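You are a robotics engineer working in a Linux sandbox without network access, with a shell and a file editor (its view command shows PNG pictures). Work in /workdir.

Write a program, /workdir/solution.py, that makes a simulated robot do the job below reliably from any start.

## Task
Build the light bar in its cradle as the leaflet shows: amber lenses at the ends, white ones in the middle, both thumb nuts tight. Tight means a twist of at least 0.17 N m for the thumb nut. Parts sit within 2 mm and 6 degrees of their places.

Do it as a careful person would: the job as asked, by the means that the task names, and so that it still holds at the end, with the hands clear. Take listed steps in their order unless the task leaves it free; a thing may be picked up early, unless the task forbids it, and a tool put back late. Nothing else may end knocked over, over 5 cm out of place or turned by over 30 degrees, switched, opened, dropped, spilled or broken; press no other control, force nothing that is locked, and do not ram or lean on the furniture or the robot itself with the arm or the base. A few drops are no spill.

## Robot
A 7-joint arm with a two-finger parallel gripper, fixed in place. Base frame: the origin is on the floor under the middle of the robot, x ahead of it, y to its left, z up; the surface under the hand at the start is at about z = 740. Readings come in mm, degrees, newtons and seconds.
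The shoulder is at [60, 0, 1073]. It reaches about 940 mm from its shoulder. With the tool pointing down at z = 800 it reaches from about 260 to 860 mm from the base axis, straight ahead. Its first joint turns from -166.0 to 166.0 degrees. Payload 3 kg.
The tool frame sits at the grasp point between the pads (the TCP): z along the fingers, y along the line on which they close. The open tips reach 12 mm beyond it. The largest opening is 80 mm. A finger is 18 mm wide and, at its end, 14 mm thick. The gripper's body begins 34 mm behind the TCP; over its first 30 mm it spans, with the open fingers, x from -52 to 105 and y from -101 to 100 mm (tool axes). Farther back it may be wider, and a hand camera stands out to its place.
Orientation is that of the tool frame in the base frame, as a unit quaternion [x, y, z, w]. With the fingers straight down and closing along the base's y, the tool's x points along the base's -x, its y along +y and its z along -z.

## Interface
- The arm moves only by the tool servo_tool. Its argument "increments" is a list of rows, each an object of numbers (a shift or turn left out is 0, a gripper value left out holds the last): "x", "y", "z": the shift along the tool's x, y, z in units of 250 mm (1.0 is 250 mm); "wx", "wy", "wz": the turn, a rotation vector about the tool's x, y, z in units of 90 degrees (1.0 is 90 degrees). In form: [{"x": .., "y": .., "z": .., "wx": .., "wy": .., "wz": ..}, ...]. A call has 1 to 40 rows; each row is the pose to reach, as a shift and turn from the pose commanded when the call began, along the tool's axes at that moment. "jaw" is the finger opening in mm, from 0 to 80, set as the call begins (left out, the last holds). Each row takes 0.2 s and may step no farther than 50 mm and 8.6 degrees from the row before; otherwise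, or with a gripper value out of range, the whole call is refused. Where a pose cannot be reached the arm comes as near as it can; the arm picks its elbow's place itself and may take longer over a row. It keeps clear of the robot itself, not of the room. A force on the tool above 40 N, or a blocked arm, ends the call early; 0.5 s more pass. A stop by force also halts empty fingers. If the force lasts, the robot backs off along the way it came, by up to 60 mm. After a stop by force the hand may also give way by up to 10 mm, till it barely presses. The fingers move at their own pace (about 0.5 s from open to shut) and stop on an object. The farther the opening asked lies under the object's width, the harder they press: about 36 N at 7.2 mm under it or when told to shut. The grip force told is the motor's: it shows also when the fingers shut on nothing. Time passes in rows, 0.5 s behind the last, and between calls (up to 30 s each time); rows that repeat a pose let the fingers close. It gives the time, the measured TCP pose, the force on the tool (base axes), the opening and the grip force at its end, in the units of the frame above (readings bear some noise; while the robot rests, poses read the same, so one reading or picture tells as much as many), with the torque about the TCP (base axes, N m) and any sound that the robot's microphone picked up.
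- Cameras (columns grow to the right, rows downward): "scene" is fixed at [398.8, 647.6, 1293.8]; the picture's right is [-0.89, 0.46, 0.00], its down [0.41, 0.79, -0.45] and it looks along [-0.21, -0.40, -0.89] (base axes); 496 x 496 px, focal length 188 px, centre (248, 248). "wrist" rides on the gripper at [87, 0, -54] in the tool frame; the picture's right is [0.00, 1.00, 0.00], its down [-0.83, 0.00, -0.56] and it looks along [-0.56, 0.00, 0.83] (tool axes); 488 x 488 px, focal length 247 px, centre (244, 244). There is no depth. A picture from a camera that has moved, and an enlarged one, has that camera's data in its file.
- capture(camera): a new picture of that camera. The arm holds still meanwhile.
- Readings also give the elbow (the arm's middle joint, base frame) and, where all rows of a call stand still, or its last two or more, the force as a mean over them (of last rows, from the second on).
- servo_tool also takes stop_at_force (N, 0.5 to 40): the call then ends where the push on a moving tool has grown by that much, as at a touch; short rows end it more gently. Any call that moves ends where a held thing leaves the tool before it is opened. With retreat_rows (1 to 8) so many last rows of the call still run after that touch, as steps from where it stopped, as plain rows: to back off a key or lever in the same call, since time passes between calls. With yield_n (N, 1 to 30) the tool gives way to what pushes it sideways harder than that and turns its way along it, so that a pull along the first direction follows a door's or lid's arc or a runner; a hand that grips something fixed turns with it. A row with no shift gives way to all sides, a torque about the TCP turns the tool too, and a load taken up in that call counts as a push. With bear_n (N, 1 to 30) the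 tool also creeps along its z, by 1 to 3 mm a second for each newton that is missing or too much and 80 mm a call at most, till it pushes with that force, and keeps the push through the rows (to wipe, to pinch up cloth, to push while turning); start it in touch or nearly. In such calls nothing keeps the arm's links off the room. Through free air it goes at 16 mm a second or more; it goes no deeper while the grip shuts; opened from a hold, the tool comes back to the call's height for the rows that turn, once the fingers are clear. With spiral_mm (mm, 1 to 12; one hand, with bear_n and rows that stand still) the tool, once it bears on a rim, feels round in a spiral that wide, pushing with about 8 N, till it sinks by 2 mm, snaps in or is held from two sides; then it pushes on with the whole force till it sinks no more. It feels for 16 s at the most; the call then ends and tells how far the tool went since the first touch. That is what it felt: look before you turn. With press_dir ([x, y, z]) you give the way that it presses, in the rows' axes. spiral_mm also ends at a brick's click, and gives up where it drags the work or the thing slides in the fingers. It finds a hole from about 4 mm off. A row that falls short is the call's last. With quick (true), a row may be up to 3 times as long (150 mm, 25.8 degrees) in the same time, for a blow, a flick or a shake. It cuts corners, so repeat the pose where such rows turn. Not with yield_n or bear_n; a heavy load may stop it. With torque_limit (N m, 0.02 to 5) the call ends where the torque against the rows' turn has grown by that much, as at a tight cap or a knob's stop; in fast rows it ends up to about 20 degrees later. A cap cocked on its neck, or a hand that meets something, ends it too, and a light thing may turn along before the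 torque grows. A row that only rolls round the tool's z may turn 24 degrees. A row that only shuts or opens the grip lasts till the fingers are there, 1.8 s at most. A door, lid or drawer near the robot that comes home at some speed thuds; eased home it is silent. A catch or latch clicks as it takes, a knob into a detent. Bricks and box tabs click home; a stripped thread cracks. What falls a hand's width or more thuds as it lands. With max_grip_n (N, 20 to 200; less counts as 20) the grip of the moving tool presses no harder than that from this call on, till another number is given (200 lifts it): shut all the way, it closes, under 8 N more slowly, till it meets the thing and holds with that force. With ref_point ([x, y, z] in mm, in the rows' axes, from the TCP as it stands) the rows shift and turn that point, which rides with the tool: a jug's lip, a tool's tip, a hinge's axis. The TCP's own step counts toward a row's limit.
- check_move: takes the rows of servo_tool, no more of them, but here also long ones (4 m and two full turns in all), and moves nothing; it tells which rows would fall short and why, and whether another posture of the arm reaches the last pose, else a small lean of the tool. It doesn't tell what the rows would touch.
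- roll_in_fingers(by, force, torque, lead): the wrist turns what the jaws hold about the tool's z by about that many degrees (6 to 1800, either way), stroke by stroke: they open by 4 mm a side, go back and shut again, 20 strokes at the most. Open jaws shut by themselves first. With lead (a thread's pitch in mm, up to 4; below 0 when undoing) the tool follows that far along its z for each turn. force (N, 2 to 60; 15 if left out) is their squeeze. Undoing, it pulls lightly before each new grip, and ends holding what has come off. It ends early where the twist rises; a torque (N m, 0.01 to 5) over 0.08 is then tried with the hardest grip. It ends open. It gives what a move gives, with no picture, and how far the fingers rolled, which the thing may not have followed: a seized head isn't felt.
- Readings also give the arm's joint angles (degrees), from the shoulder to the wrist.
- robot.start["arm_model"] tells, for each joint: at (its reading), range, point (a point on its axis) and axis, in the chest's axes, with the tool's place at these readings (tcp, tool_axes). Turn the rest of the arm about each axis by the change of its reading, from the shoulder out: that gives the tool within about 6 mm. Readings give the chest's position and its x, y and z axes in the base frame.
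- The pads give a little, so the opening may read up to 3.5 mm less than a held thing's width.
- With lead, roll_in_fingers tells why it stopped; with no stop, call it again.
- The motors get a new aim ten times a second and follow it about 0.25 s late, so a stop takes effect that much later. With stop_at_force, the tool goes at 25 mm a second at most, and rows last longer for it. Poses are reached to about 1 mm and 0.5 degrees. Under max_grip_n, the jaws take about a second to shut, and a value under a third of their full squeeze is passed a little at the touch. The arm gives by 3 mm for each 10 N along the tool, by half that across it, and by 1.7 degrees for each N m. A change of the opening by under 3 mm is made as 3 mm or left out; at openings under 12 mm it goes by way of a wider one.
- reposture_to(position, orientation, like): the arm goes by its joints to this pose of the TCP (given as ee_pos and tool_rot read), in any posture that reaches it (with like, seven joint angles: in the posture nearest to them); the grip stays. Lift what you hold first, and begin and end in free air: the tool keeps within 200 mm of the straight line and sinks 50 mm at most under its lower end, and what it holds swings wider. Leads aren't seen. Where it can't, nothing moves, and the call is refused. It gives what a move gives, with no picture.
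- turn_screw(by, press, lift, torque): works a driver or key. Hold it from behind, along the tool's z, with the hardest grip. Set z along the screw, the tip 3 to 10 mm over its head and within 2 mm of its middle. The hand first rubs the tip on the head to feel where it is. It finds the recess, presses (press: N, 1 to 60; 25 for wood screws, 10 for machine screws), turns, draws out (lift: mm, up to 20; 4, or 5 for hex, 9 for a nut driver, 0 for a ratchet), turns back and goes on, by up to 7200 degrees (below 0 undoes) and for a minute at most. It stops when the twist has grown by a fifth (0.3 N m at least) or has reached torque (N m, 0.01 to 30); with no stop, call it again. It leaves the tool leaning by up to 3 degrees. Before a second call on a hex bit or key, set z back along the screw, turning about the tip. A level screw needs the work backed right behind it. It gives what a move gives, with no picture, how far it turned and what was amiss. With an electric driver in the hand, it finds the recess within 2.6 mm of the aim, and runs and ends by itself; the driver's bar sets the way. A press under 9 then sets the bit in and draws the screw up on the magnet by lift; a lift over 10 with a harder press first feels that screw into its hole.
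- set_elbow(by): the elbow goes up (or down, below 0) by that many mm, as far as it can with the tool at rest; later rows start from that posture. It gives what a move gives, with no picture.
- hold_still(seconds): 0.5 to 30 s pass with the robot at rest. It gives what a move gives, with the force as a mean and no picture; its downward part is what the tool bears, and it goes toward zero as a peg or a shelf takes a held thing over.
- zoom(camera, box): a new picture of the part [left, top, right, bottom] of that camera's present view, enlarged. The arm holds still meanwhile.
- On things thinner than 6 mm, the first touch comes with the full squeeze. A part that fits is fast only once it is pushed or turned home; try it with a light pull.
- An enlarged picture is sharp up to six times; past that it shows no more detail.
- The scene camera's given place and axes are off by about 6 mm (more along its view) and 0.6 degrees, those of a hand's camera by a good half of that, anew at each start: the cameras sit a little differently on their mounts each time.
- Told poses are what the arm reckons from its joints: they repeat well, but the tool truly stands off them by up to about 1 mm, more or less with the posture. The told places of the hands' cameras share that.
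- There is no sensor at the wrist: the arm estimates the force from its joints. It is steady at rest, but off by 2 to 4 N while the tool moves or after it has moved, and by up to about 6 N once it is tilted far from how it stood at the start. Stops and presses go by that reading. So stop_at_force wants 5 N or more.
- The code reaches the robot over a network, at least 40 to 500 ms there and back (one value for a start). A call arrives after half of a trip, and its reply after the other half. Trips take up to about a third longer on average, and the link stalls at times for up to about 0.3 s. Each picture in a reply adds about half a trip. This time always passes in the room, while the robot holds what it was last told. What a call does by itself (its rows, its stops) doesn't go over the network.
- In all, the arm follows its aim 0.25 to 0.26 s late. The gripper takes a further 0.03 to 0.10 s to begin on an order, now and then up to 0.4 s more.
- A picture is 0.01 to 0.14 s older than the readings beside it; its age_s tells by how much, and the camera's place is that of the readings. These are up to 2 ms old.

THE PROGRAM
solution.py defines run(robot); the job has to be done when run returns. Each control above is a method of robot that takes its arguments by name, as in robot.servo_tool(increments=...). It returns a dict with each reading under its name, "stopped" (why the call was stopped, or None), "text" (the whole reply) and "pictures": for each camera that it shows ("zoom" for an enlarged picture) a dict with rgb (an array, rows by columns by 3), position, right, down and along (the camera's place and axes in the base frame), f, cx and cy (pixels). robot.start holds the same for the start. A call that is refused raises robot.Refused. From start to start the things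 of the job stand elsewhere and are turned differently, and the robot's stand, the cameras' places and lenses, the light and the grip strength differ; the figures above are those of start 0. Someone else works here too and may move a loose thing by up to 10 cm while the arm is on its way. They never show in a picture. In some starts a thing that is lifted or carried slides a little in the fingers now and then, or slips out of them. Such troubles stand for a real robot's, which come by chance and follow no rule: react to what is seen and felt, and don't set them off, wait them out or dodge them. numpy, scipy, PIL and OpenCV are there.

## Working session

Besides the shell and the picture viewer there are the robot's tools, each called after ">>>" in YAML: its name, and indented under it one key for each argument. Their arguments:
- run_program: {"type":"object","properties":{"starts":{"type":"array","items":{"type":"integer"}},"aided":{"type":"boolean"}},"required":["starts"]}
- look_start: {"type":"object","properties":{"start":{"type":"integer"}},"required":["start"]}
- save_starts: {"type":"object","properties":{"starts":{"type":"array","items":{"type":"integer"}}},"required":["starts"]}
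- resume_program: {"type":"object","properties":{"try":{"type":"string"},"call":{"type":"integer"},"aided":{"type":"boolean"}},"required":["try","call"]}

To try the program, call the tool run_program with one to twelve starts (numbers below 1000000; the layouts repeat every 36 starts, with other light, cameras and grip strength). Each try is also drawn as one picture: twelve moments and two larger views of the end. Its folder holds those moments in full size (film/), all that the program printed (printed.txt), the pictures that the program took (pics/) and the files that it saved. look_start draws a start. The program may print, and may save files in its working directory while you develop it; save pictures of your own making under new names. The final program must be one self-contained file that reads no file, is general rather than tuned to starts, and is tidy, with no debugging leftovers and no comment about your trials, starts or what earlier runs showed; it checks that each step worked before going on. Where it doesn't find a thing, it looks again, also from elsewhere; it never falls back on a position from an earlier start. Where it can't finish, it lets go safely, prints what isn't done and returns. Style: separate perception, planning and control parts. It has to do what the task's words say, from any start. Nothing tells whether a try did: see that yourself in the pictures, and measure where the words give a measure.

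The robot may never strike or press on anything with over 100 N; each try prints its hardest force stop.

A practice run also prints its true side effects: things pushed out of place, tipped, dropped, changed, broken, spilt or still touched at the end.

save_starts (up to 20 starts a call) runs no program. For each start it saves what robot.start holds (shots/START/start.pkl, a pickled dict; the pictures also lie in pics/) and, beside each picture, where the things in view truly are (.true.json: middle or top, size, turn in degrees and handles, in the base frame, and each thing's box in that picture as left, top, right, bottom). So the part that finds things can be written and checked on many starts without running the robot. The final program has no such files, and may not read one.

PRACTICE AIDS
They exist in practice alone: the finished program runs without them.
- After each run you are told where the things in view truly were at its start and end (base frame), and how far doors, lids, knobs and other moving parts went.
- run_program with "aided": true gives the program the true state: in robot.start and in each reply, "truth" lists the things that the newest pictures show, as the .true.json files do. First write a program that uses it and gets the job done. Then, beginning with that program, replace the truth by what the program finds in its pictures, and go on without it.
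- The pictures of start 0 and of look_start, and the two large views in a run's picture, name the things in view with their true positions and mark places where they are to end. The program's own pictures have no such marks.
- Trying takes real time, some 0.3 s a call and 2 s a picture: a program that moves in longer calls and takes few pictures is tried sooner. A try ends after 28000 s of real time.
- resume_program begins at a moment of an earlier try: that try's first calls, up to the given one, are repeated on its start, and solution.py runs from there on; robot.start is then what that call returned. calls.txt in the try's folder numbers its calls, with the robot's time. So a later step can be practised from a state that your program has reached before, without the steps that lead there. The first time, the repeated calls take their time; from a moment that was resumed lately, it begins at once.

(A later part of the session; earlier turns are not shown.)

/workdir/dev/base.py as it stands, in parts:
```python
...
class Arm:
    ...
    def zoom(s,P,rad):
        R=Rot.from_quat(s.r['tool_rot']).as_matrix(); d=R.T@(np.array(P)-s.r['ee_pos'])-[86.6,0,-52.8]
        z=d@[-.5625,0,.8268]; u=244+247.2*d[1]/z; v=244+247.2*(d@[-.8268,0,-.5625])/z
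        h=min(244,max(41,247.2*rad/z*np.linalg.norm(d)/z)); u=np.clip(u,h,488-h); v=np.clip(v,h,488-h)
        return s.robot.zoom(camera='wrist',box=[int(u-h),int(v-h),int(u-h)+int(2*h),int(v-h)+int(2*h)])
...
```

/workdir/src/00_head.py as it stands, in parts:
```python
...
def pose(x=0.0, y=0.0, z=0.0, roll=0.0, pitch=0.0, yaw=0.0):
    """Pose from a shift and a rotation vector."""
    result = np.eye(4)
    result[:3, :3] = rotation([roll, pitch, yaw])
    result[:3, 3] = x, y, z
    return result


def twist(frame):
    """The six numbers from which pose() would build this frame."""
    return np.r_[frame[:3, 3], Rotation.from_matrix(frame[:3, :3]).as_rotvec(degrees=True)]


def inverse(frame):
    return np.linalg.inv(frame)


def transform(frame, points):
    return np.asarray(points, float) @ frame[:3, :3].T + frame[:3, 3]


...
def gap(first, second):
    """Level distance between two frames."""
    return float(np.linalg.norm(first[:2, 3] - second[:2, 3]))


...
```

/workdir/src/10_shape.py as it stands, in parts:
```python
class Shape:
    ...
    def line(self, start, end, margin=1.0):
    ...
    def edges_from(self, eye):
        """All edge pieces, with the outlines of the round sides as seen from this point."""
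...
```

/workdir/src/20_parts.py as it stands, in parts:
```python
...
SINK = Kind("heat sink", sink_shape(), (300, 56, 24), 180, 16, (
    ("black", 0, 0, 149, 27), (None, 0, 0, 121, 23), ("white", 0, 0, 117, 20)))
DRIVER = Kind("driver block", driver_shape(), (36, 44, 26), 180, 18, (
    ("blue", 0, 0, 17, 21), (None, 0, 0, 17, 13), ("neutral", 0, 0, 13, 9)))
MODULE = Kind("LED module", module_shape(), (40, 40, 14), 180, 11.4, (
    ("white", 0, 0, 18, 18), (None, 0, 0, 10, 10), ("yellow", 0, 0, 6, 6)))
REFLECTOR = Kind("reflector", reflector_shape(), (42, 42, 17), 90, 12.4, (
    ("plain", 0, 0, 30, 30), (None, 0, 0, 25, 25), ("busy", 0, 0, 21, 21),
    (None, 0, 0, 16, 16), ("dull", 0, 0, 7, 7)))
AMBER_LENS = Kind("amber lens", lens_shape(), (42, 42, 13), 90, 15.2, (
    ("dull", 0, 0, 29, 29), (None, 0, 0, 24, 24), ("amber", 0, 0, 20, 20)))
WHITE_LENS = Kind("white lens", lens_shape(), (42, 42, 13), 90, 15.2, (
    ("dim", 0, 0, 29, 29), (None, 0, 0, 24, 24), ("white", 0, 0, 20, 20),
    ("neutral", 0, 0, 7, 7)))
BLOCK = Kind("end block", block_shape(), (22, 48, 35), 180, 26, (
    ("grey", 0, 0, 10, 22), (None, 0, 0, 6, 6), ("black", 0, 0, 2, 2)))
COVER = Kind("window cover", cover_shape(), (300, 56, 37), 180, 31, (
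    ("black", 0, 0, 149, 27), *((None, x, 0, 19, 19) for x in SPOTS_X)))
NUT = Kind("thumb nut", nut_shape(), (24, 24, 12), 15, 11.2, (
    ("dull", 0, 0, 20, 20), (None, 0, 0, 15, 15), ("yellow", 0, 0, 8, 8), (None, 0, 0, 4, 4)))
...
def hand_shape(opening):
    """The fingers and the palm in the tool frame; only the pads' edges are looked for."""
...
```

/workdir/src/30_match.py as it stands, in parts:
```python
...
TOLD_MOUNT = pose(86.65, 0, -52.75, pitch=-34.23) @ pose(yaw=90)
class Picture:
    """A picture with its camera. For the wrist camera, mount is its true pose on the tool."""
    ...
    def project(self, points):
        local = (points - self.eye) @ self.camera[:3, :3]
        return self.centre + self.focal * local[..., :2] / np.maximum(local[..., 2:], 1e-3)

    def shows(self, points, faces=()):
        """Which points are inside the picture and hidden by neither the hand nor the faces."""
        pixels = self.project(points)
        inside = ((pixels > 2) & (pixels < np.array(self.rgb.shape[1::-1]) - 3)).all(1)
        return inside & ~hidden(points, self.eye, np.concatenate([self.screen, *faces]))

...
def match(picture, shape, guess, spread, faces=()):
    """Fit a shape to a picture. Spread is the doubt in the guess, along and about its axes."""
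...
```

```bash
cd /workdir && ls runs/011_start0/pics runs/011_start0 && cat dev/m.py && cat runs/011_start0/calls.txt | cut -c1-200 && cat shots/0/*.true.json 2>/dev/null | head -50; ls shots/0 shots/0/pics
```

```text
runs/011_start0:
calls.txt
film
film.png
pics
printed.txt
solution.py

runs/011_start0/pics:
000_scene.json
000_scene.png
000_wrist.json
000_wrist.png
002_wrist.json
002_wrist.png
004_wrist.json
004_wrist.png
007_wrist.json
007_wrist.png
010_zoom.json
010_zoom.png
011_zoom.json
011_zoom.png
013_zoom.json
013_zoom.png
014_zoom.json
014_zoom.png
017_zoom.json
017_zoom.png
018_zoom.json
018_zoom.png
020_zoom.json
020_zoom.png
021_zoom.json
021_zoom.png
024_wrist.json
024_wrist.png
026_zoom.json
026_zoom.png
027_zoom.json
027_zoom.png
030_zoom.json
030_zoom.png
import cv2,glob,sys,numpy as np
# m.py out cols size gamma files...
out,cols,size,g=sys.argv[1],int(sys.argv[2]),int(sys.argv[3]),float(sys.argv[4])
ims=[]
for f in sys.argv[5:]:
    im=cv2.imread(f); im=cv2.resize(im,(size,size),interpolation=cv2.INTER_AREA if size<im.shape[0] else cv2.INTER_CUBIC)
    im=(255*(im/255.)**g).astype('u1'); cv2.putText(im,f.split('/')[-1][:-4],(3,13),0,0.45,(0,255,255),1); ims.append(im)
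while len(ims)%cols: ims.append(ims[0]*0)
cv2.imwrite('/workdir/view/'+out+'.png',np.vstack([np.hstack(ims[i:i+cols]) for i in range(0,len(ims),cols)]))
1 1.6 s reposture_to
2 1.8 s capture
3 5.0 s reposture_to
4 5.2 s capture
5 8.3 s reposture_to
6 8.6 s capture
7 10.5 s reposture_to
8 10.7 s zoom
9 11.1 s zoom
10 13.0 s reposture_to
11 13.3 s zoom
12 13.8 s zoom
13 16.5 s reposture_to
14 16.8 s zoom
15 17.1 s zoom
16 19.1 s reposture_to
17 19.3 s zoom
18 19.7 s zoom
19 23.5 s reposture_to
20 23.7 s capture
21 27.0 s reposture_to
22 27.3 s zoom
23 27.6 s zoom
24 29.5 s servo_tool
25 29.7 s zoom
shots/0:
pics
start.pkl

shots/0/pics:
000_scene.json
000_scene.png
000_scene.true.json
000_wrist.json
000_wrist.png
000_wrist.true.json
```

View /workdir/start0/pics/000_scene.png

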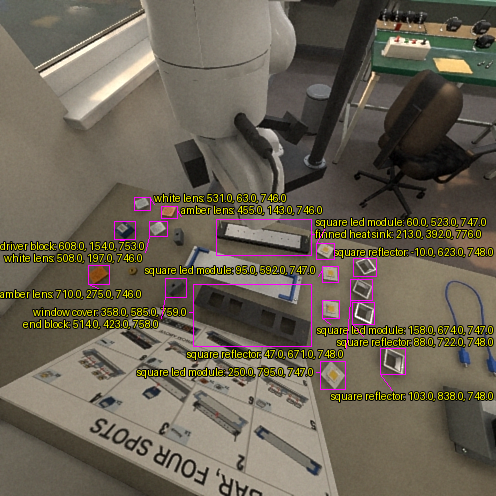

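```bash
cd /workdir && python3 dev/m.py s0 4 400 0.8 $(ls runs/011_start0/pics/*.png | grep -v 000_scene) && cat runs/011_start0/pics/010_zoom.json && python3 -c "
import json
d=json.load(open('shots/0/pics/000_scene.true.json'))
print(json.dumps(d)[:1500])"
```

```text
{"position": [542.7, 231.8, 1109.2], "right": [-0.7059, -0.7083, 0.0016], "down": [-0.6863, 0.6846, 0.2455], "along": [-0.1749, 0.1722, -0.9694], "f": 402.1, "cx": 396.9, "cy": 380.6, "age_s": 0.098}{"time_s": 0.0, "things": [{"name": "finned heat sink", "centre": [213.0, 392.0, 776.0], "size": [300.0, 56.0, 73.0], "yaw": -39.0, "tilt": 0, "foot_top_z": [740.0, 813.0], "box": [216, 219, 311, 255]}, {"name": "driver block", "centre": [608.0, 154.0, 753.0], "size": [36.0, 44.0, 26.0], "yaw": -63.0, "tilt": 0, "foot_top_z": [740.0, 766.0], "box": [114, 221, 135, 239]}, {"name": "square led module", "centre": [158.0, 674.0, 747.0], "size": [40.0, 40.0, 14.0], "yaw": 142.0, "tilt": 0, "foot_top_z": [740.0, 754.0], "box": [322, 300, 339, 318]}, {"name": "square reflector", "centre": [-10.0, 623.0, 748.0], "size": [42.0, 42.0, 17.0], "yaw": 84.0, "tilt": 0, "foot_top_z": [740.0, 757.0], "box": [353, 258, 376, 276]}, {"name": "amber lens", "centre": [455.0, 143.0, 746.0], "size": [42.0, 42.0, 13.0], "yaw": -39.0, "tilt": 0, "foot_top_z": [740.0, 753.0], "box": [161, 206, 177, 218]}, {"name": "square led module", "centre": [95.0, 592.0, 747.0], "size": [40.0, 40.0, 14.0], "yaw": 55.0, "tilt": 0, "foot_top_z": [740.0, 754.0], "box": [322, 266, 338, 282]}, {"name": "square reflector", "centre": [88.0, 722.0, 748.0], "size": [42.0, 42.0, 17.0], "yaw": 125.0, "tilt": 0, "foot_top_z": [740.0, 757.0], "box": [352, 302, 374, 324]}, {"name": "white lens", "centre": [531.0, 63.0, 746.0], "size": [42.0, 42.0, 13.0], "yaw":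 96.0, "tilt": 0, "foot_top_z": [740.0, 753.0], "box": [134, 197, 150, 210]}, {"name": "square led module", "centre": [250.0, 795.0, 747.0], "size": [40.0, 40.0, 14.0], "
```

View /workdir/view/s0.png

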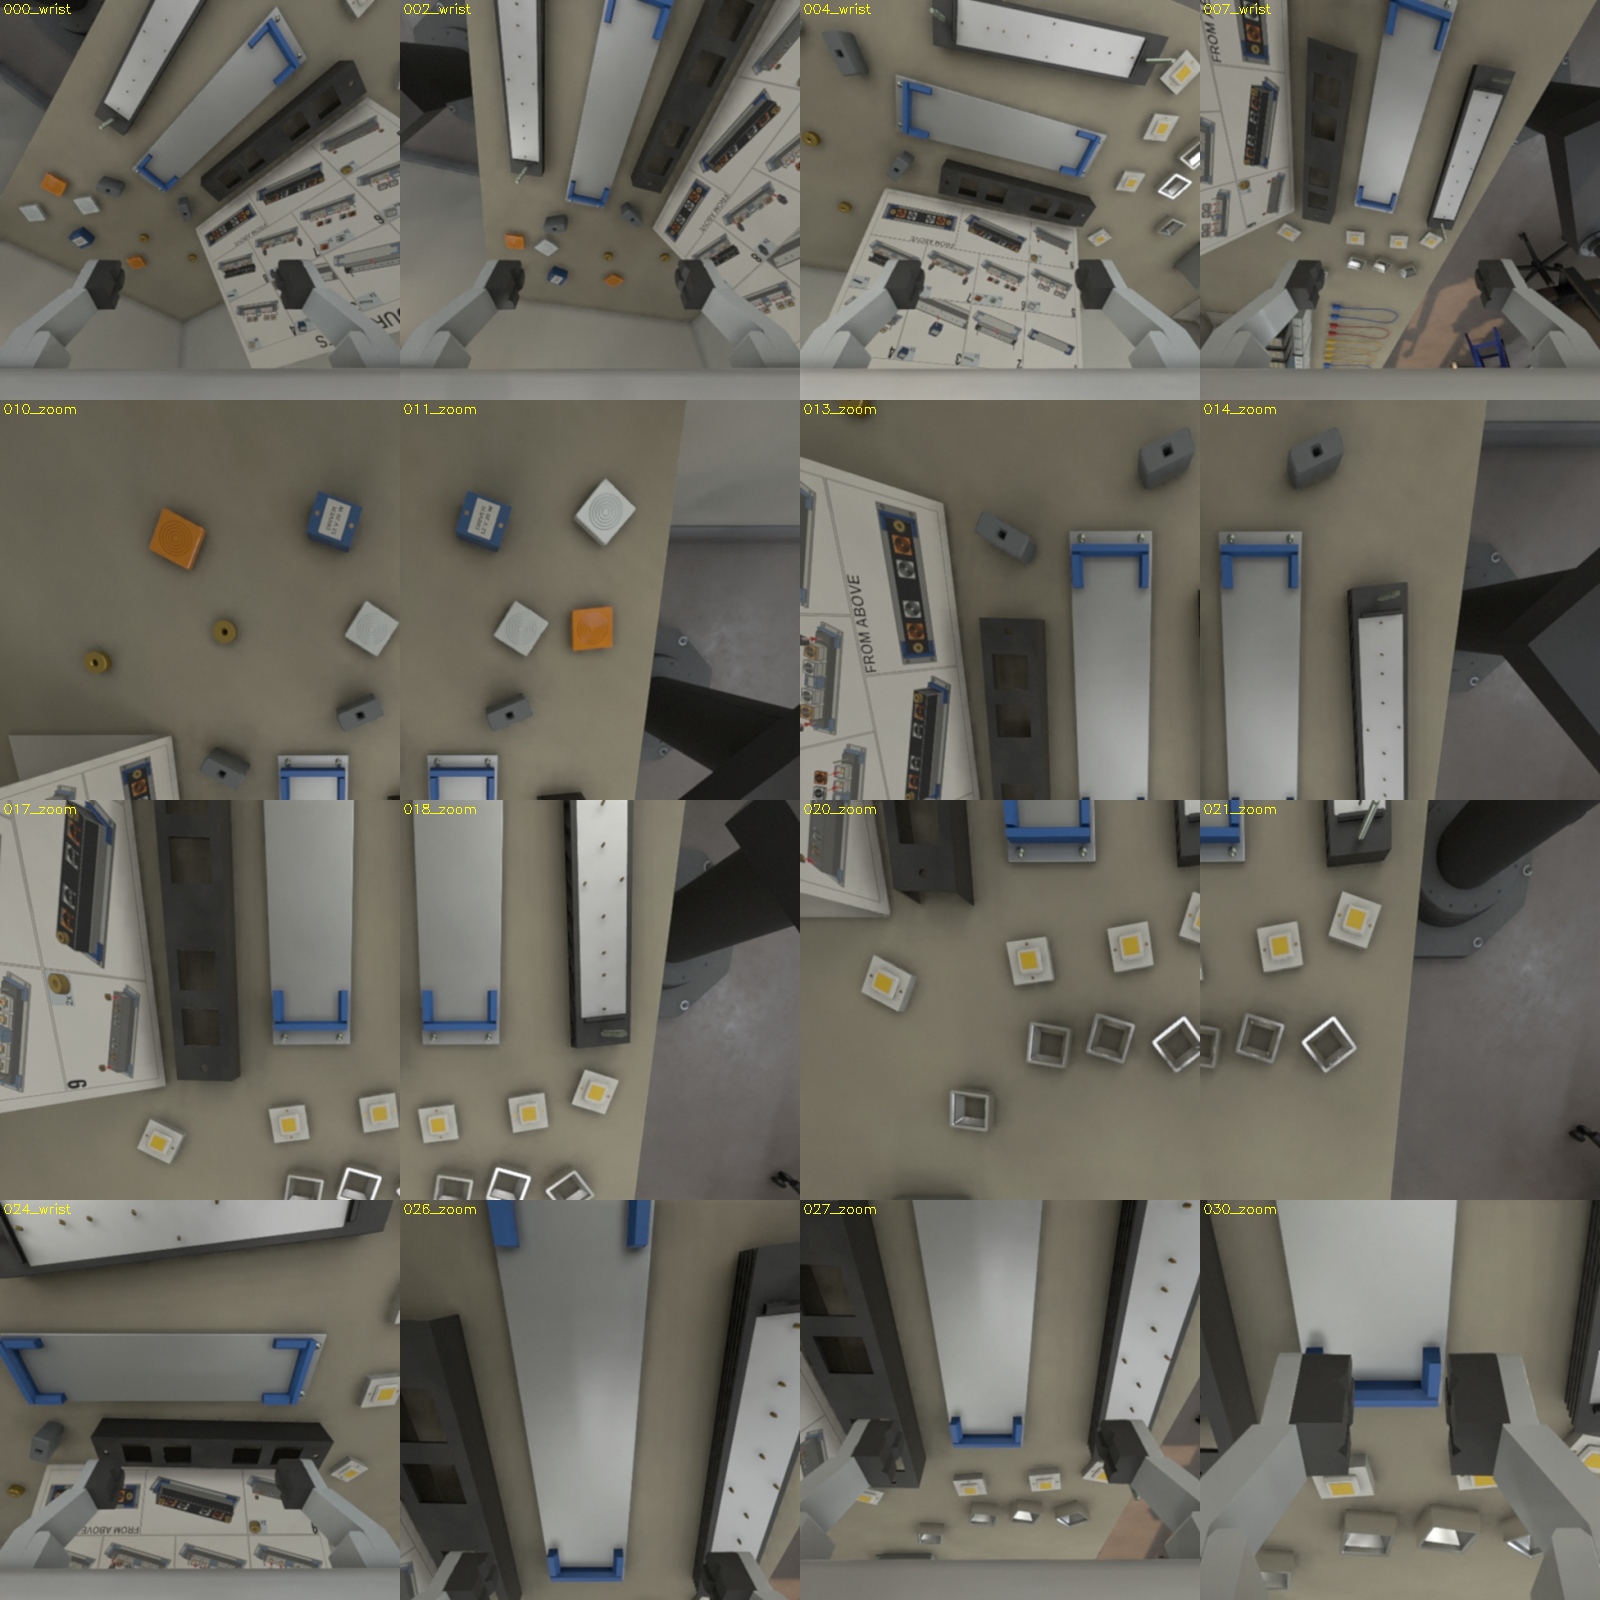

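```bash
cd /workdir && cat > dev/lib.py <<'EOF'
import glob,json,pickle,sys,time,types,os
_src=''.join(open(f).read() for f in sorted(glob.glob('/workdir/src/*.py')))
open('/tmp/sol_dev.py','w').write(_src); sys.path.insert(0,'/tmp')
from sol_dev import *
import sol_dev
def raw(path):
    d=json.load(open(path.replace('.png','.json'))); d['rgb']=cv2.imread(path)[:,:,::-1].copy(); return d
def load(path,mount=TOLD_MOUNT,opening=80):
    return Picture(raw(path),None if 'scene' in path else mount,opening)
NAMES={'finned heat sink':SINK,'driver block':DRIVER,'square led module':MODULE,'square reflector':REFLECTOR,'amber lens':AMBER_LENS,'white lens':WHITE_LENS,'end block':BLOCK,'window cover':COVER,'thumb nut':NUT}
def truth(start):
    out=[]
    for f in sorted(glob.glob(f'/workdir/shots/{start%36}/pics/*.true.json')):
        for t in json.load(open(f))['things']:
            if t['name'] not in NAMES: continue
            p=pose(t['centre'][0],t['centre'][1],740,yaw=t.get('yaw',0))
            if all(gap(p,q)>3 for _,q in out): out.append((NAMES[t['name']],p))
    return out
def canvas(pic,s=2,g=0.8):
    return cv2.resize((255*(pic.rgb[:,:,::-1]/255)**g).astype('u1'),None,fx=s,fy=s,interpolation=cv2.INTER_CUBIC)
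def draw(im,pic,shape,P,col=(0,255,0),faces=()):
    s=im.shape[0]/pic.rgb.shape[0]
    e=transform(P,shape.edges_from(transform(inverse(P),pic.eye)))
    ok=pic.shows(e.reshape(-1,3),[transform(P,shape.faces),*faces]).reshape(-1,2).all(1)
    for a,b in ((pic.project(e[ok])+0.5)*s-0.5)*16:
        cv2.line(im,tuple(a.astype(int)),tuple(b.astype(int)),col,1,cv2.LINE_AA,4)
def mont(name,ims,cols,size=None):
    if size: ims=[cv2.resize(i,(size,size),interpolation=cv2.INTER_AREA) for i in ims]
    ims=list(ims)
    while len(ims)%cols: ims.append(ims[0]*0)
    cv2.imwrite('/workdir/view/'+name+'.png',np.vstack([np.hstack(ims[i:i+cols]) for i in range(0,len(ims),cols)]))
np.set_printoptions(precision=2,suppress=True,linewidth=170)
EOF
cat > dev/t1.py <<'EOF'
from lib import *
for s in 0,8:
  T=truth(s); ims=[]
  for f in sorted(glob.glob(f'/workdir/runs/011_start{s}/pics/*zoom.png'))[:8]:
    pic=load(f); im=canvas(pic)
    for k,p in T:
        if pic.shows(p[None,:3,3])[0]:
            t=time.time(); m=match(pic,k.shape,p,[4,4,3,.3,.3,3]); 
            print(s,f[-12:-9],k.name,twist(inverse(p)@m.pose),round(m.support,2),m.pieces,round(time.time()-t,3)); draw(im,pic,k.shape,m.pose)
    ims.append(im)
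  mont(f'm{s}',[ims[i] for i in (0,2,5,6)],2,800)
EOF
cd dev && python3 t1.py
```

```text
0 010 driver block [-1.87 -0.63 -0.97  0.02 -0.01 -0.17] 0.83 62 0.011
0 010 white lens [-0.7  -0.55  1.15 -0.03 -0.02  0.19] 0.65 67 0.01
0 010 amber lens [-2.79  1.26 -0.1   0.    0.01 -0.19] 0.69 64 0.009
0 010 end block [-0.63  1.19 -0.8  -0.   -0.   -0.23] 0.46 34 0.007
0 011 driver block [-1.83 -0.61 -0.96  0.03 -0.   -0.24] 0.86 62 0.01
0 011 amber lens [-0.99  1.05  1.27 -0.02 -0.   -0.31] 0.59 64 0.009
0 011 white lens [ 1.6   0.81 -0.15  0.04  0.01 -0.09] 0.77 68 0.01
0 011 white lens [-0.74 -0.48  1.51 -0.03 -0.02  0.29] 0.64 68 0.01
0 013 window cover [ 0.75  0.55 -3.04 -0.01 -0.03  0.47] 0.82 72 0.011
0 013 end block [ 0.71  0.99 -1.95  0.03  0.09 -0.92] 0.55 42 0.008
0 014 heat sink [-1.25 -0.12 -3.06 -0.18  0.03 -0.13] 0.83 98 0.016
0 017 LED module [ 0.03  0.46 -1.11 -0.03  0.    0.41] 0.81 51 0.008
0 017 LED module [ 0.18  0.32 -0.74  0.01  0.02 -0.26] 0.75 48 0.008
0 017 reflector [-0.77  0.07  0.9   0.01 -0.04  0.34] 0.73 39 0.008
0 017 LED module [-1.76 -0.35 -1.06  0.   -0.01  0.02] 0.75 51 0.009
0 017 reflector [-0.6   0.01  0.44  0.02 -0.   -0.22] 0.59 46 0.009
0 017 window cover [ 0.82  0.16 -3.46  0.03  0.05  0.43] 0.77 88 0.015
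0 018 heat sink [-1.29 -0.22 -4.16 -0.18  0.03 -0.14] 0.78 91 0.017
0 018 LED module [ 0.04  0.48 -1.06 -0.03  0.    0.28] 0.81 51 0.009
0 018 reflector [ 0.52 -0.59  0.07  0.01 -0.01  0.21] 0.72 35 0.009
0 018 LED module [ 0.19  0.38 -0.82  0.01  0.02 -0.27] 0.8 51 0.009
0 018 reflector [-0.49  0.23  0.2  -0.02 -0.03  0.47] 0.73 39 0.009
0 018 reflector [-0.67  0.02  0.54  0.02  0.   -0.27] 0.57 46 0.009
0 018 LED module [-0.72 -0.89 -0.17  0.    0.01 -0.17] 0.82 51 0.009
0 020 LED module [ 1.1   0.25 -1.46 -0.03  0.02 -0.05] 0.75 51 0.01
0 020 reflector [ 1.27  0.71  0.01  0.04  0.01 -0.22] 0.75 56 0.01
0 020 LED module [ 0.45  1.48 -1.08 -0.03 -0.01 -0.33] 0.83 46 0.009
0 020 reflector [ 0.96  0.32 -0.14  0.01 -0.03  0.13] 0.67 66 0.011
0 020 LED module [-1.94  0.9  -1.85  0.03  0.02 -0.03] 0.84 51 0.009
0 020 reflector [ 0.72  0.85 -1.21 -0.02 -0.01  0.31] 0.81 64 0.011
0 020 reflector [-0.79 -0.84 -1.64 -0.01 -0.02 -0.03] 0.61 64 0.011
0 021 reflector [ 1.19  0.76  0.19  0.04  0.01 -0.01] 0.73 66 0.012
0 021 LED module [ 0.4   1.53 -1.05 -0.03 -0.   -0.32] 0.82 46 0.009
0 021 reflector [ 0.78  0.85 -1.79 -0.02 -0.01  0.28] 0.81 64 0.011
0 021 LED module [ 0.02 -2.03 -1.04  0.01 -0.02 -0.19] 0.82 51 0.009
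8 010 driver block [-1.87 -0.74 -0.2   0.1   0.13  0.47] 0.77 59 0.011
8 010 white lens [-0.4   3.16  2.63 -0.03 -0.01  0.02] 0.62 64 0.011
8 010 amber lens [ 2.19  1.82  1.53 -0.01  0.04 -0.07] 0.57 64 0.011
8 010 end block [ 1.37 -0.38 -0.54 -0.    0.02  1.11] 0.52 40 0.009
8 011 driver block [-1.9  -0.45 -0.15  0.1   0.13  0.53] 0.76 59 0.011
8 011 amber lens [-2.48  0.1   1.69  0.03 -0.02  0.14] 0.57 68 0.011
8 011 white lens [-1.62  1.4   2.86  0.04 -0.02 -0.08] 0.64 68 0.011
8 011 white lens [-0.1   3.19  2.79 -0.03 -0.01  0.03] 0.6 64 0.011
8 011 end block [ 0.89 -0.66  0.45  0.    0.    0.49] 0.45 40 0.009
8 013 white lens [ 0.1   1.13  2.41  0.   -0.01 -0.11] 0.66 64 0.011
8 013 amber lens [1.65 0.32 1.59 0.03 0.04 0.05] 0.68 68 0.011
8 013 window cover [ 1.74 -0.36 -0.69 -0.06  0.01 -0.07] 0.74 64 0.011
8 014 heat sink [ 2.02 -1.08 -1.3  -0.22  0.02 -0.24] 0.83 108 0.019
8 014 amber lens [-1.36  0.76  0.7   0.01  0.    0.09] 0.77 68 0.011
8 014 white lens [ 0.09  1.31  1.96  0.01 -0.01 -0.23] 0.7 64 0.01
8 017 LED module [-3.06  1.36  0.48  0.    0.    0.06] 0.79 51 0.01
8 017 reflector [-2.15  0.8  -0.74 -0.02 -0.01  0.34] 0.6 60 0.01
8 017 LED module [ 2.73 -0.4  -0.13  0.02  0.01 -0.27] 0.85 51 0.009
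8 017 reflector [ 1.77 -1.44 -0.42 -0.03 -0.02  0.31] 0.6 60 0.01
8 017 window cover [ 2.58  0.51 -0.48  0.04 -0.09 -0.1 ] 0.71 95 0.015
8 018 heat sink [ 2.43 -1.11 -1.53 -0.22  0.02 -0.23] 0.76 81 0.017
8 018 LED module [ 2.63 -0.33 -0.44 -0.02  0.03  0.09] 0.76 51 0.01
8 018 reflector [ 0.74 -2.89 -0.28  0.01  0.01  0.89] 0.65 64 0.011
8 018 LED module [-2.97  1.48  0.3   0.01  0.01  0.31] 0.79 51 0.009
8 018 LED module [ 2.65 -0.6  -0.29  0.01  0.    0.04] 0.83 51 0.009
8 020 LED module [-2.15  0.9   0.84  0.04  0.01 -0.19] 0.8 51 0.01
8 020 reflector [-2.08  0.82  0.09 -0.01  0.02 -0.19] 0.69 22 0.008
8 020 LED module [ 2.1  -0.12 -0.26  0.04 -0.04 -0.29] 0.78 51 0.009
8 020 LED module [ 0.66 -2.06  1.    0.01  0.   -0.11] 0.92 45 0.009
8 020 reflector [ 1.97 -0.71 -0.56 -0.02 -0.04  0.2 ] 0.68 57 0.011
8 021 LED module [ 1.86  0.23  1.3  -0.03 -0.03 -0.04] 0.83 51 0.009
8 021 reflector [ 0.9  -2.34 -0.17  0.02 -0.03  0.42] 0.59 66 0.01
8 021 LED module [-2.08  0.83  0.96  0.03  0.02 -0.07] 0.8 51 0.008
8 021 LED module [ 2.13 -0.06 -0.52  0.04 -0.03 -0.2 ] 0.78 42 0.008
8 021 reflector [ 0.21 -2.62  0.32  0.01  0.01  0.2 ] 0.58 66 0.01
8 021 LED module [ 0.71 -1.94  0.91  0.01 -0.   -0.16] 0.92 45 0.008
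```

View /workdir/view/m0.png

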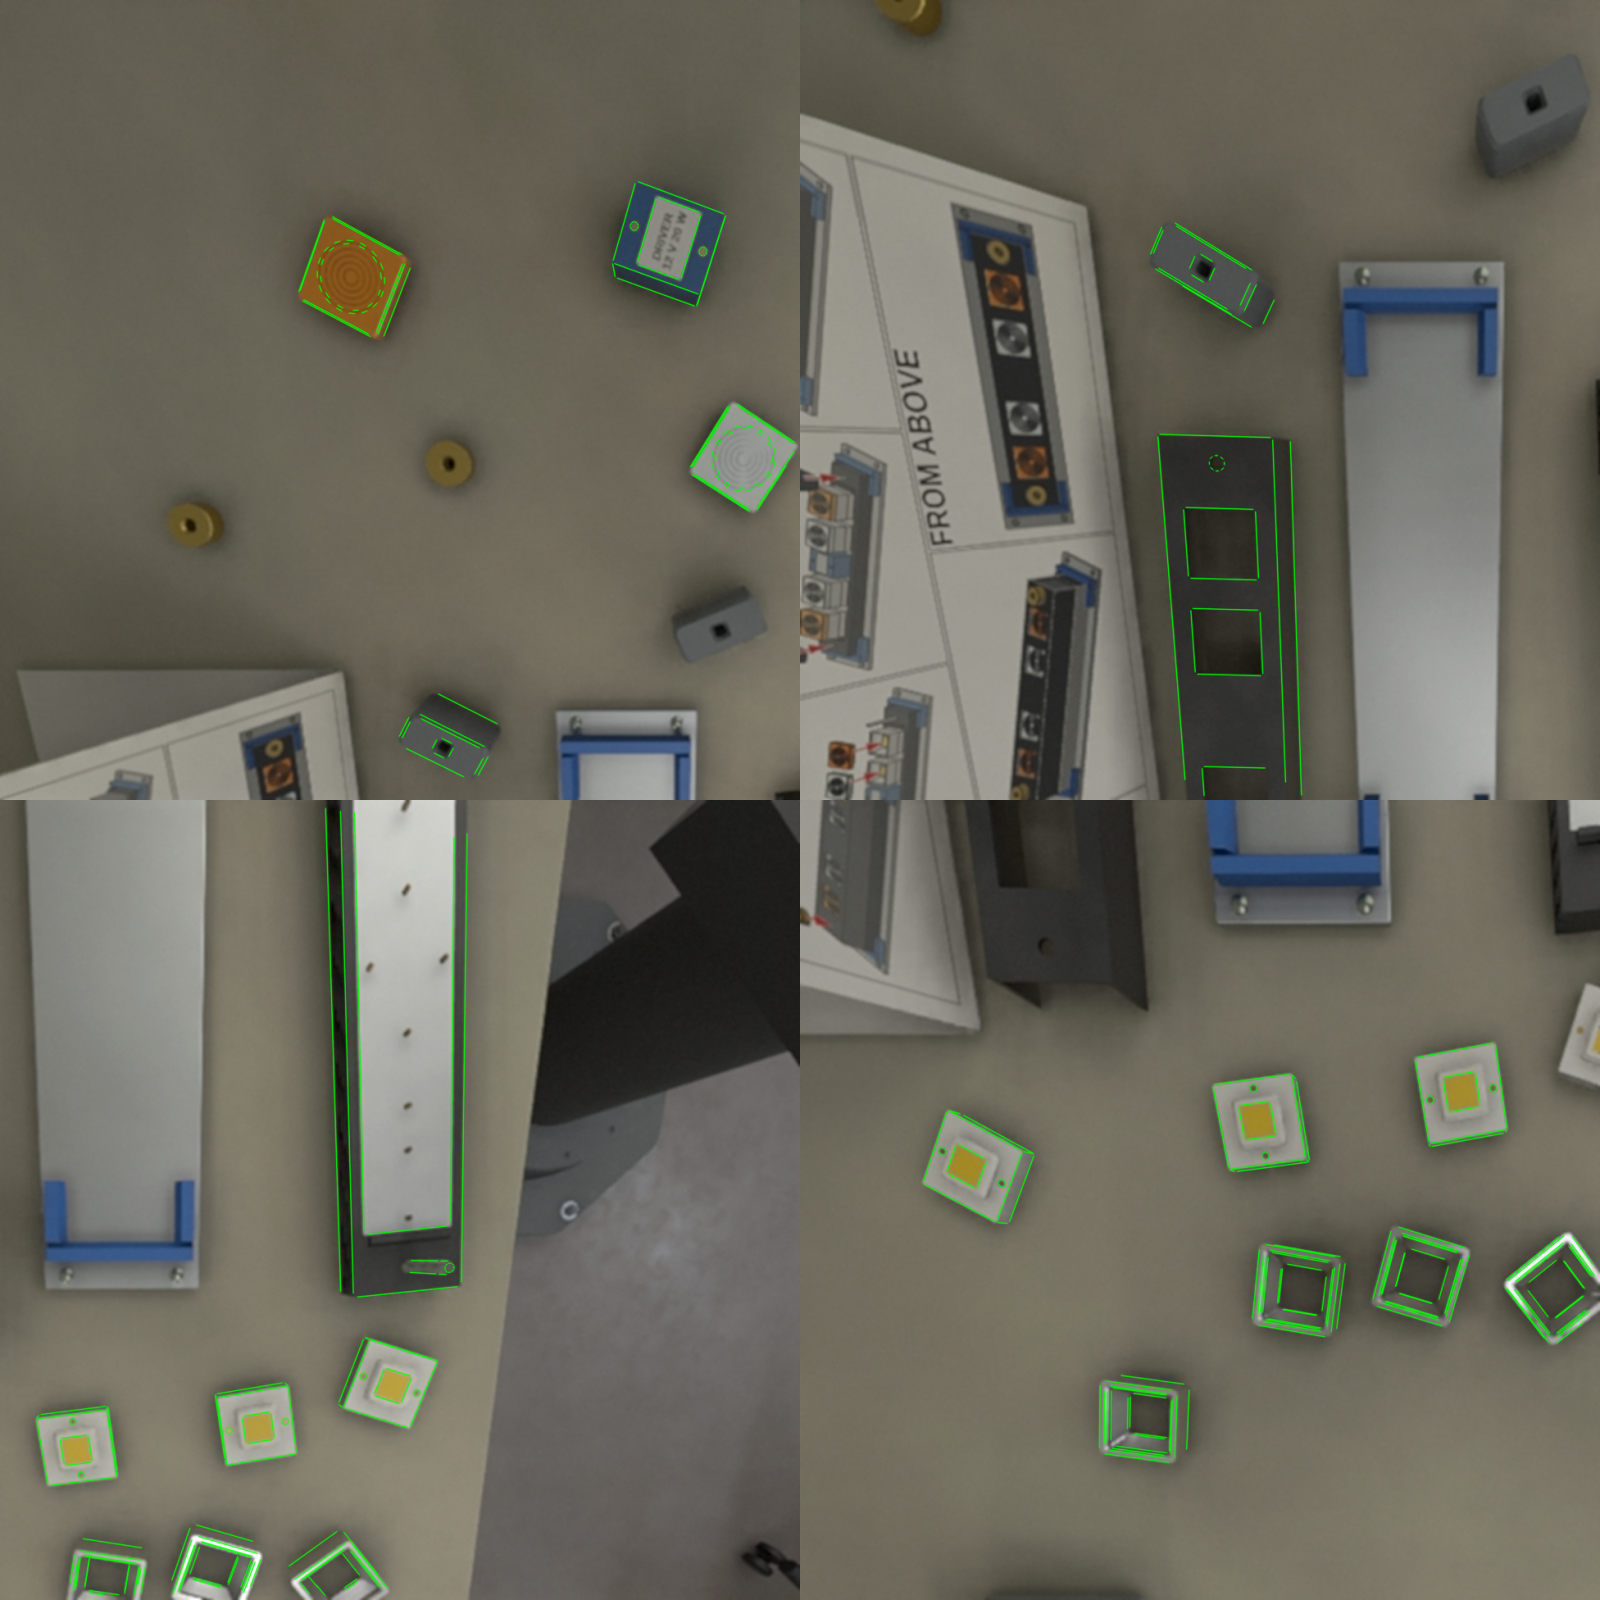

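```bash
cd /workdir && for s in 0 8 16 21; do tail -2 runs/011_start$s/printed.txt | cut -c1-400; grep -i leaf runs/011_start$s/printed.txt | cut -c1-300; done; cat > dev/t2.py <<'EOF'
from lib import *
ims=[]
for s in 0,8,16,21:
  fs=sorted(glob.glob(f'/workdir/runs/011_start{s}/pics/*zoom.png'))[-2:]
  w=float(open(f'/workdir/runs/011_start{s}/printed.txt').read().split()[-1])
  for f,o in zip(fs,(80,w)):
    pic=load(f,opening=o); pic.screen=pic.screen[:0]; im=canvas(pic,g=0.6)
    sh=hand_shape(o); sh.faces=sh.faces[:0]
    m=match(pic,sh,pic.tool,[3,3,4,.3,.3,.3]); print(s,o,twist(inverse(pic.tool)@m.pose),round(m.support,2),m.pieces); draw(im,pic,sh,m.pose); ims.append(im)
mont('f',ims,4,500)
EOF
cd dev && python3 t2.py
```

```text
True
19.9
True
20.3
True
19.8
True
19.9
0 80 [-1.68 -0.07  3.02  0.08 -0.02 -0.04] 0.83 18
0 19.9 [-1.84 -0.05  3.15  0.05 -0.07 -0.06] 0.9 18
8 80 [ 1.21  0.21  1.2   0.04 -0.01  0.02] 0.84 18
8 20.3 [ 0.83  0.2   1.48  0.02 -0.04 -0.05] 0.89 18
16 80 [-4.6  -3.13  4.55  0.04 -0.01  0.02] 0.95 18
16 19.8 [-4.97 -3.06  4.79  0.02 -0.02 -0.01] 0.91 18
21 80 [ 0.14  3.32 -4.45 -0.16 -0.07  0.09] 0.91 18
21 19.9 [-0.19  3.37 -4.21 -0.01 -0.07 -0.  ] 0.76 18
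```

View /workdir/view/f.png

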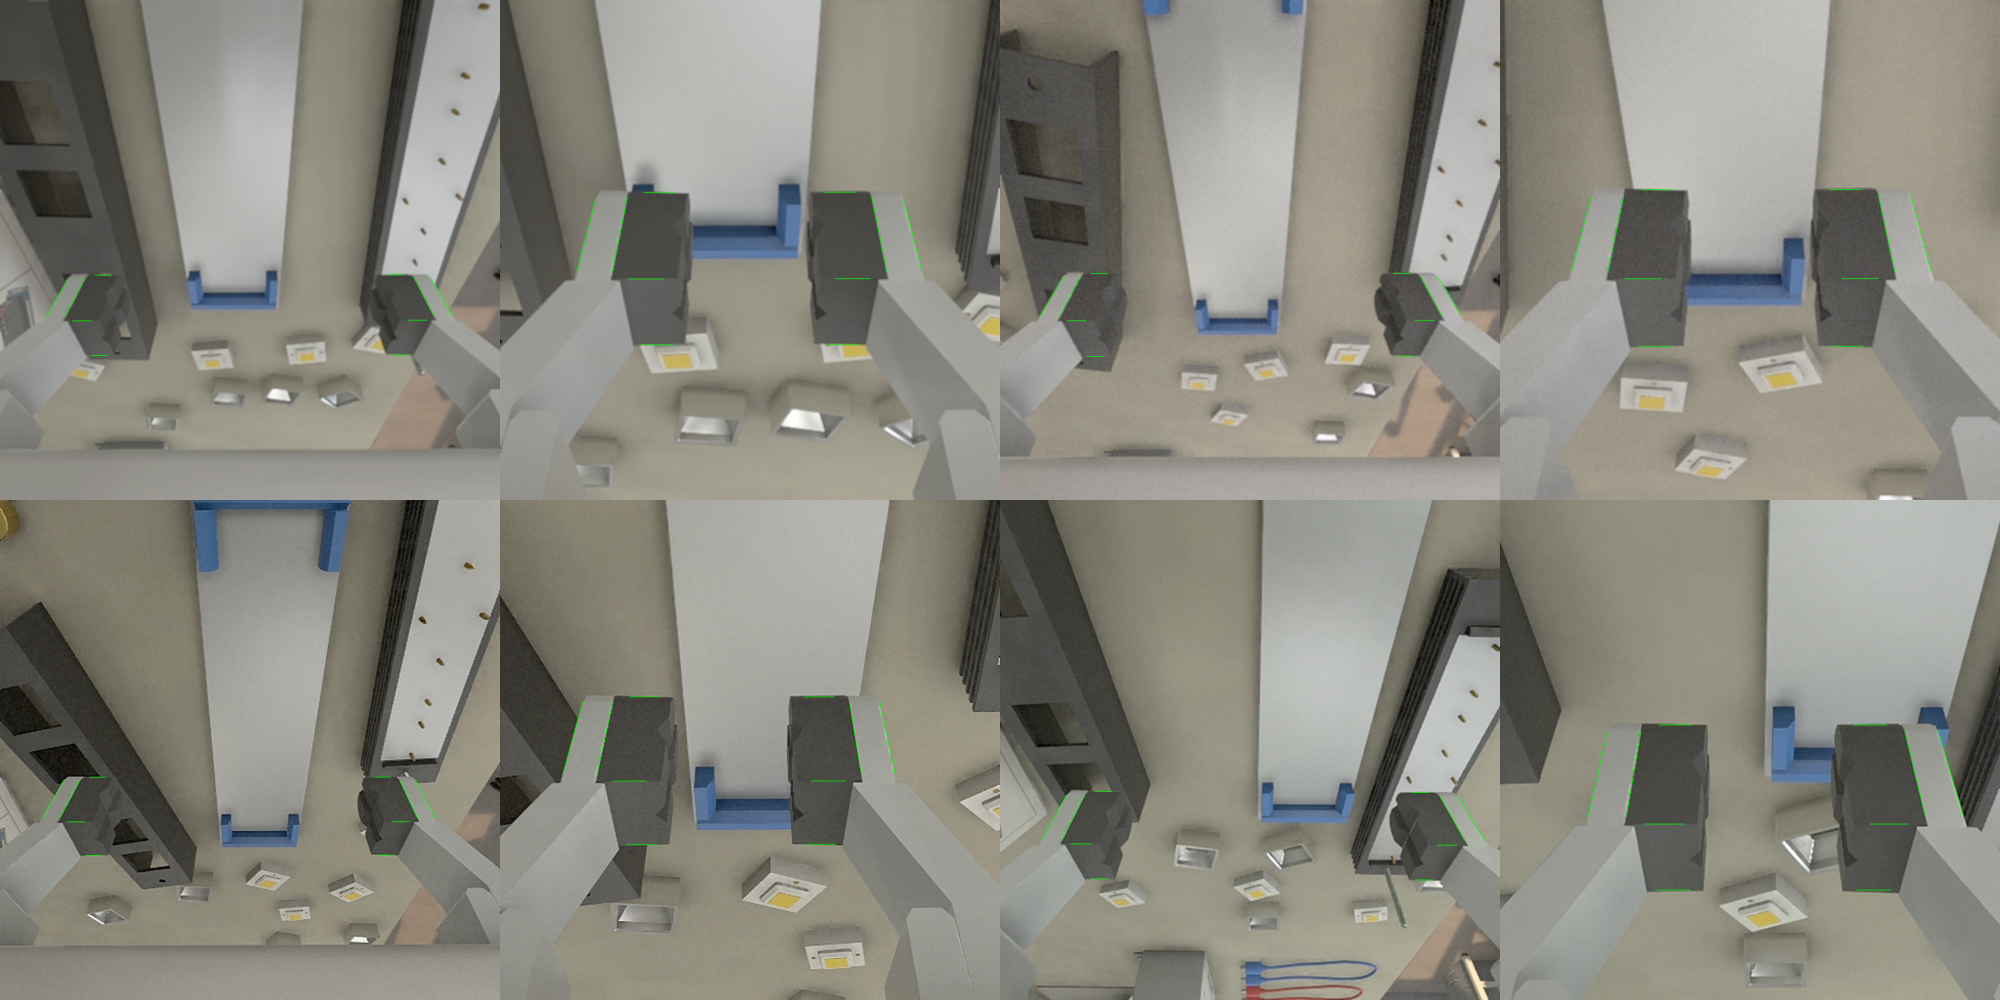

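```bash
cd /workdir && cat > dev/t3.py <<'EOF'
from lib import *
import collections
names=collections.Counter()
for s in range(36):
    for f in glob.glob(f'/workdir/shots/{s}/pics/*.true.json'):
        for t in json.load(open(f))['things']:
            names[t['name']]+=1
            if t['name'] not in NAMES: print(s,f[-15:],t)
print(names)
EOF
cd dev && python3 t3.py | cut -c1-250; cd ..; cat runs/011_start0/printed.txt | cut -c1-300; python3 dev/m.py sc 6 330 0.8 $(for s in $(seq 0 17); do echo shots/$s/pics/000_scene.png; done)
```

```text
Counter({'square led module': 288, 'square reflector': 288, 'amber lens': 144, 'white lens': 144, 'finned heat sink': 72, 'driver block': 72, 'window cover': 72, 'end block': 72})
True
True
True
True [42.4, -3.1, -4.8, 130.0, -25.4, 53.3, -82.1]
True [54.6, 1.8, 10.4, 122.3, -21.1, 64.7, -59.6]
True [84.6, 23.0, 1.0, 91.7, -15.7, 79.2, -44.6]
True [97.6, 43.3, 2.0, 58.5, -13.1, 94.4, -34.8]
True
[]
True
19.9
```

View /workdir/view/sc.png

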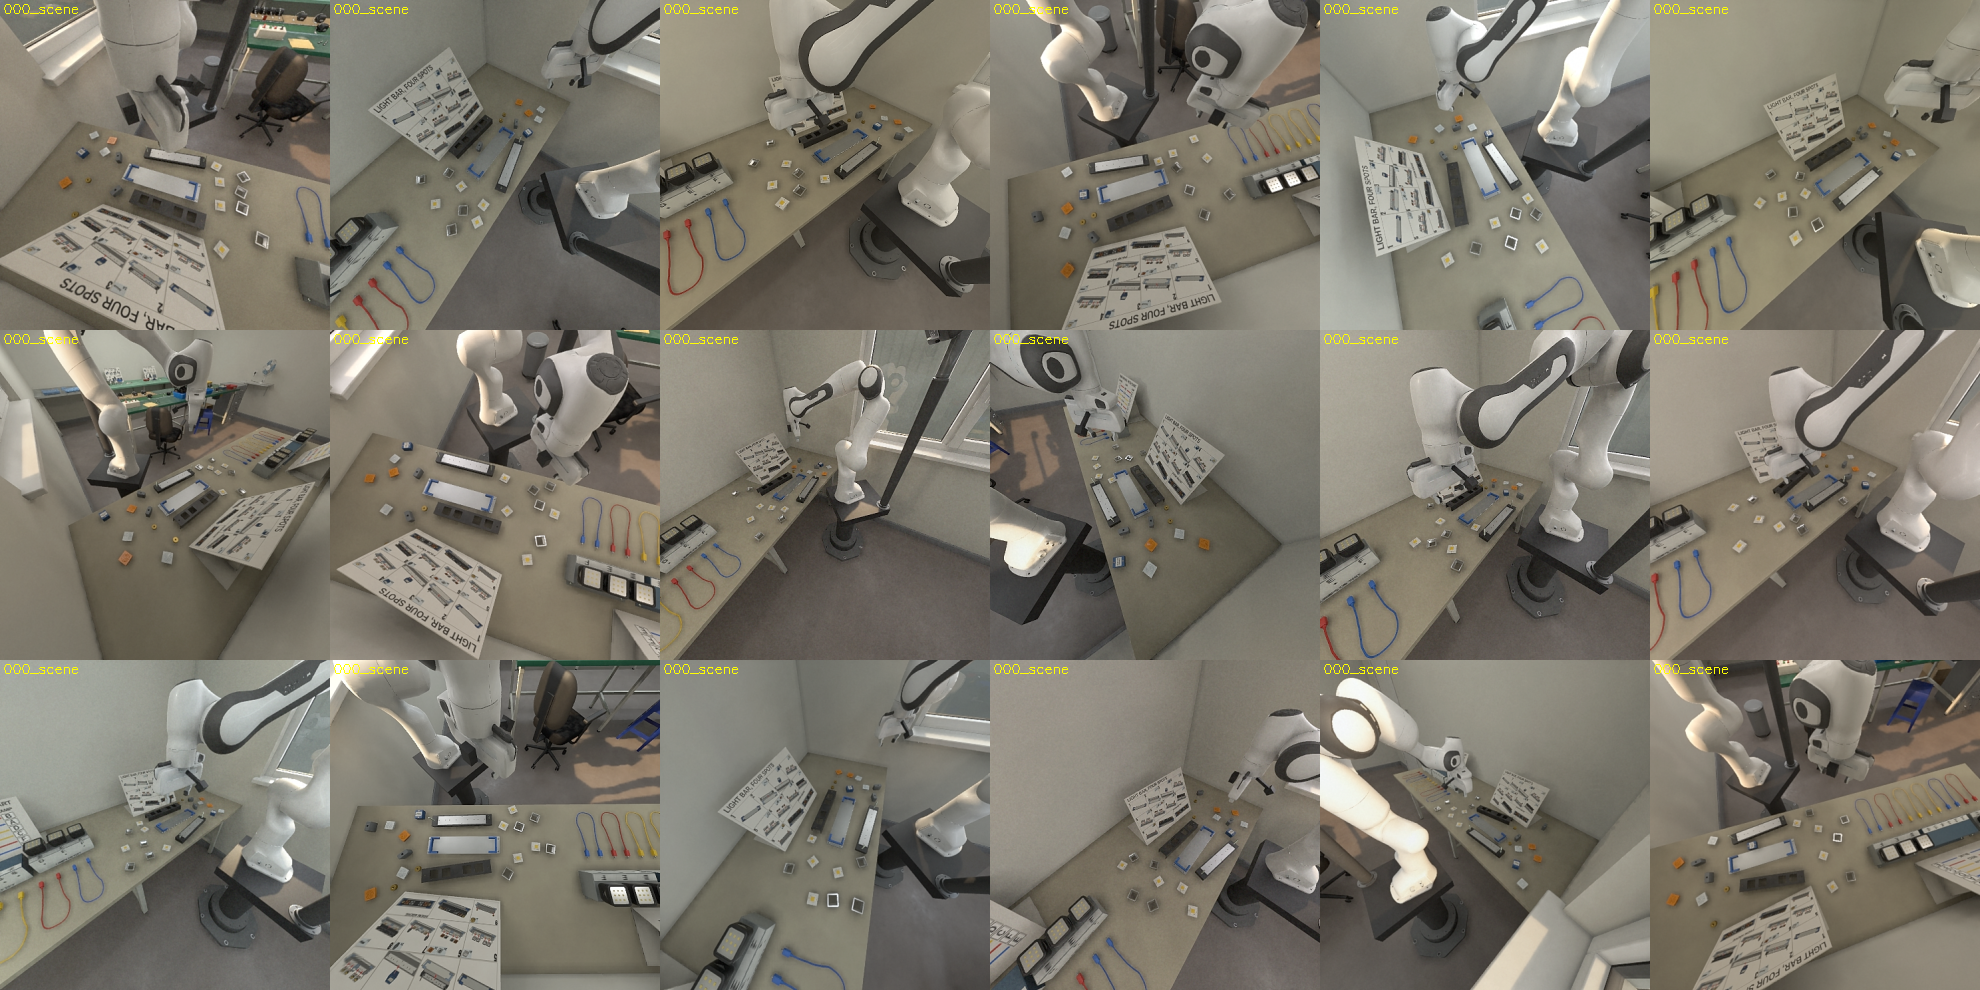

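```bash
cd /workdir && grep -rhoi "[{][^{]*leaflet[^}]*[}]" runs/*/printed.txt runs/*/*.json runs/*/*.txt 2>/dev/null | sort | uniq | head -5; grep -rhi leaflet runs/*/printed.txt | cut -c1-200 | sort | uniq | head; cat > dev/t4.py <<'EOF'
from lib import *
fs=['runs/011_start0/pics/010_zoom.png','runs/011_start0/pics/020_zoom.png','runs/011_start0/pics/004_wrist.png','shots/1/pics/000_scene.png','shots/7/pics/000_scene.png','shots/4/pics/000_scene.png']
ims=[]
for f in fs:
    pic=load('/workdir/'+f); im=cv2.copyMakeBorder(canvas(pic,1.4),0,20,0,20,0)[:695,:695].copy()
    for v in range(0,500,50):
        cv2.line(im,(int(v*1.4),0),(int(v*1.4),6),(0,255,255)); cv2.line(im,(0,int(v*1.4)),(6,int(v*1.4)),(0,255,255))
    ims.append(im)
mont('l',ims,3)
EOF
cd dev; python3 t4.py
```

```text
(no output)
```

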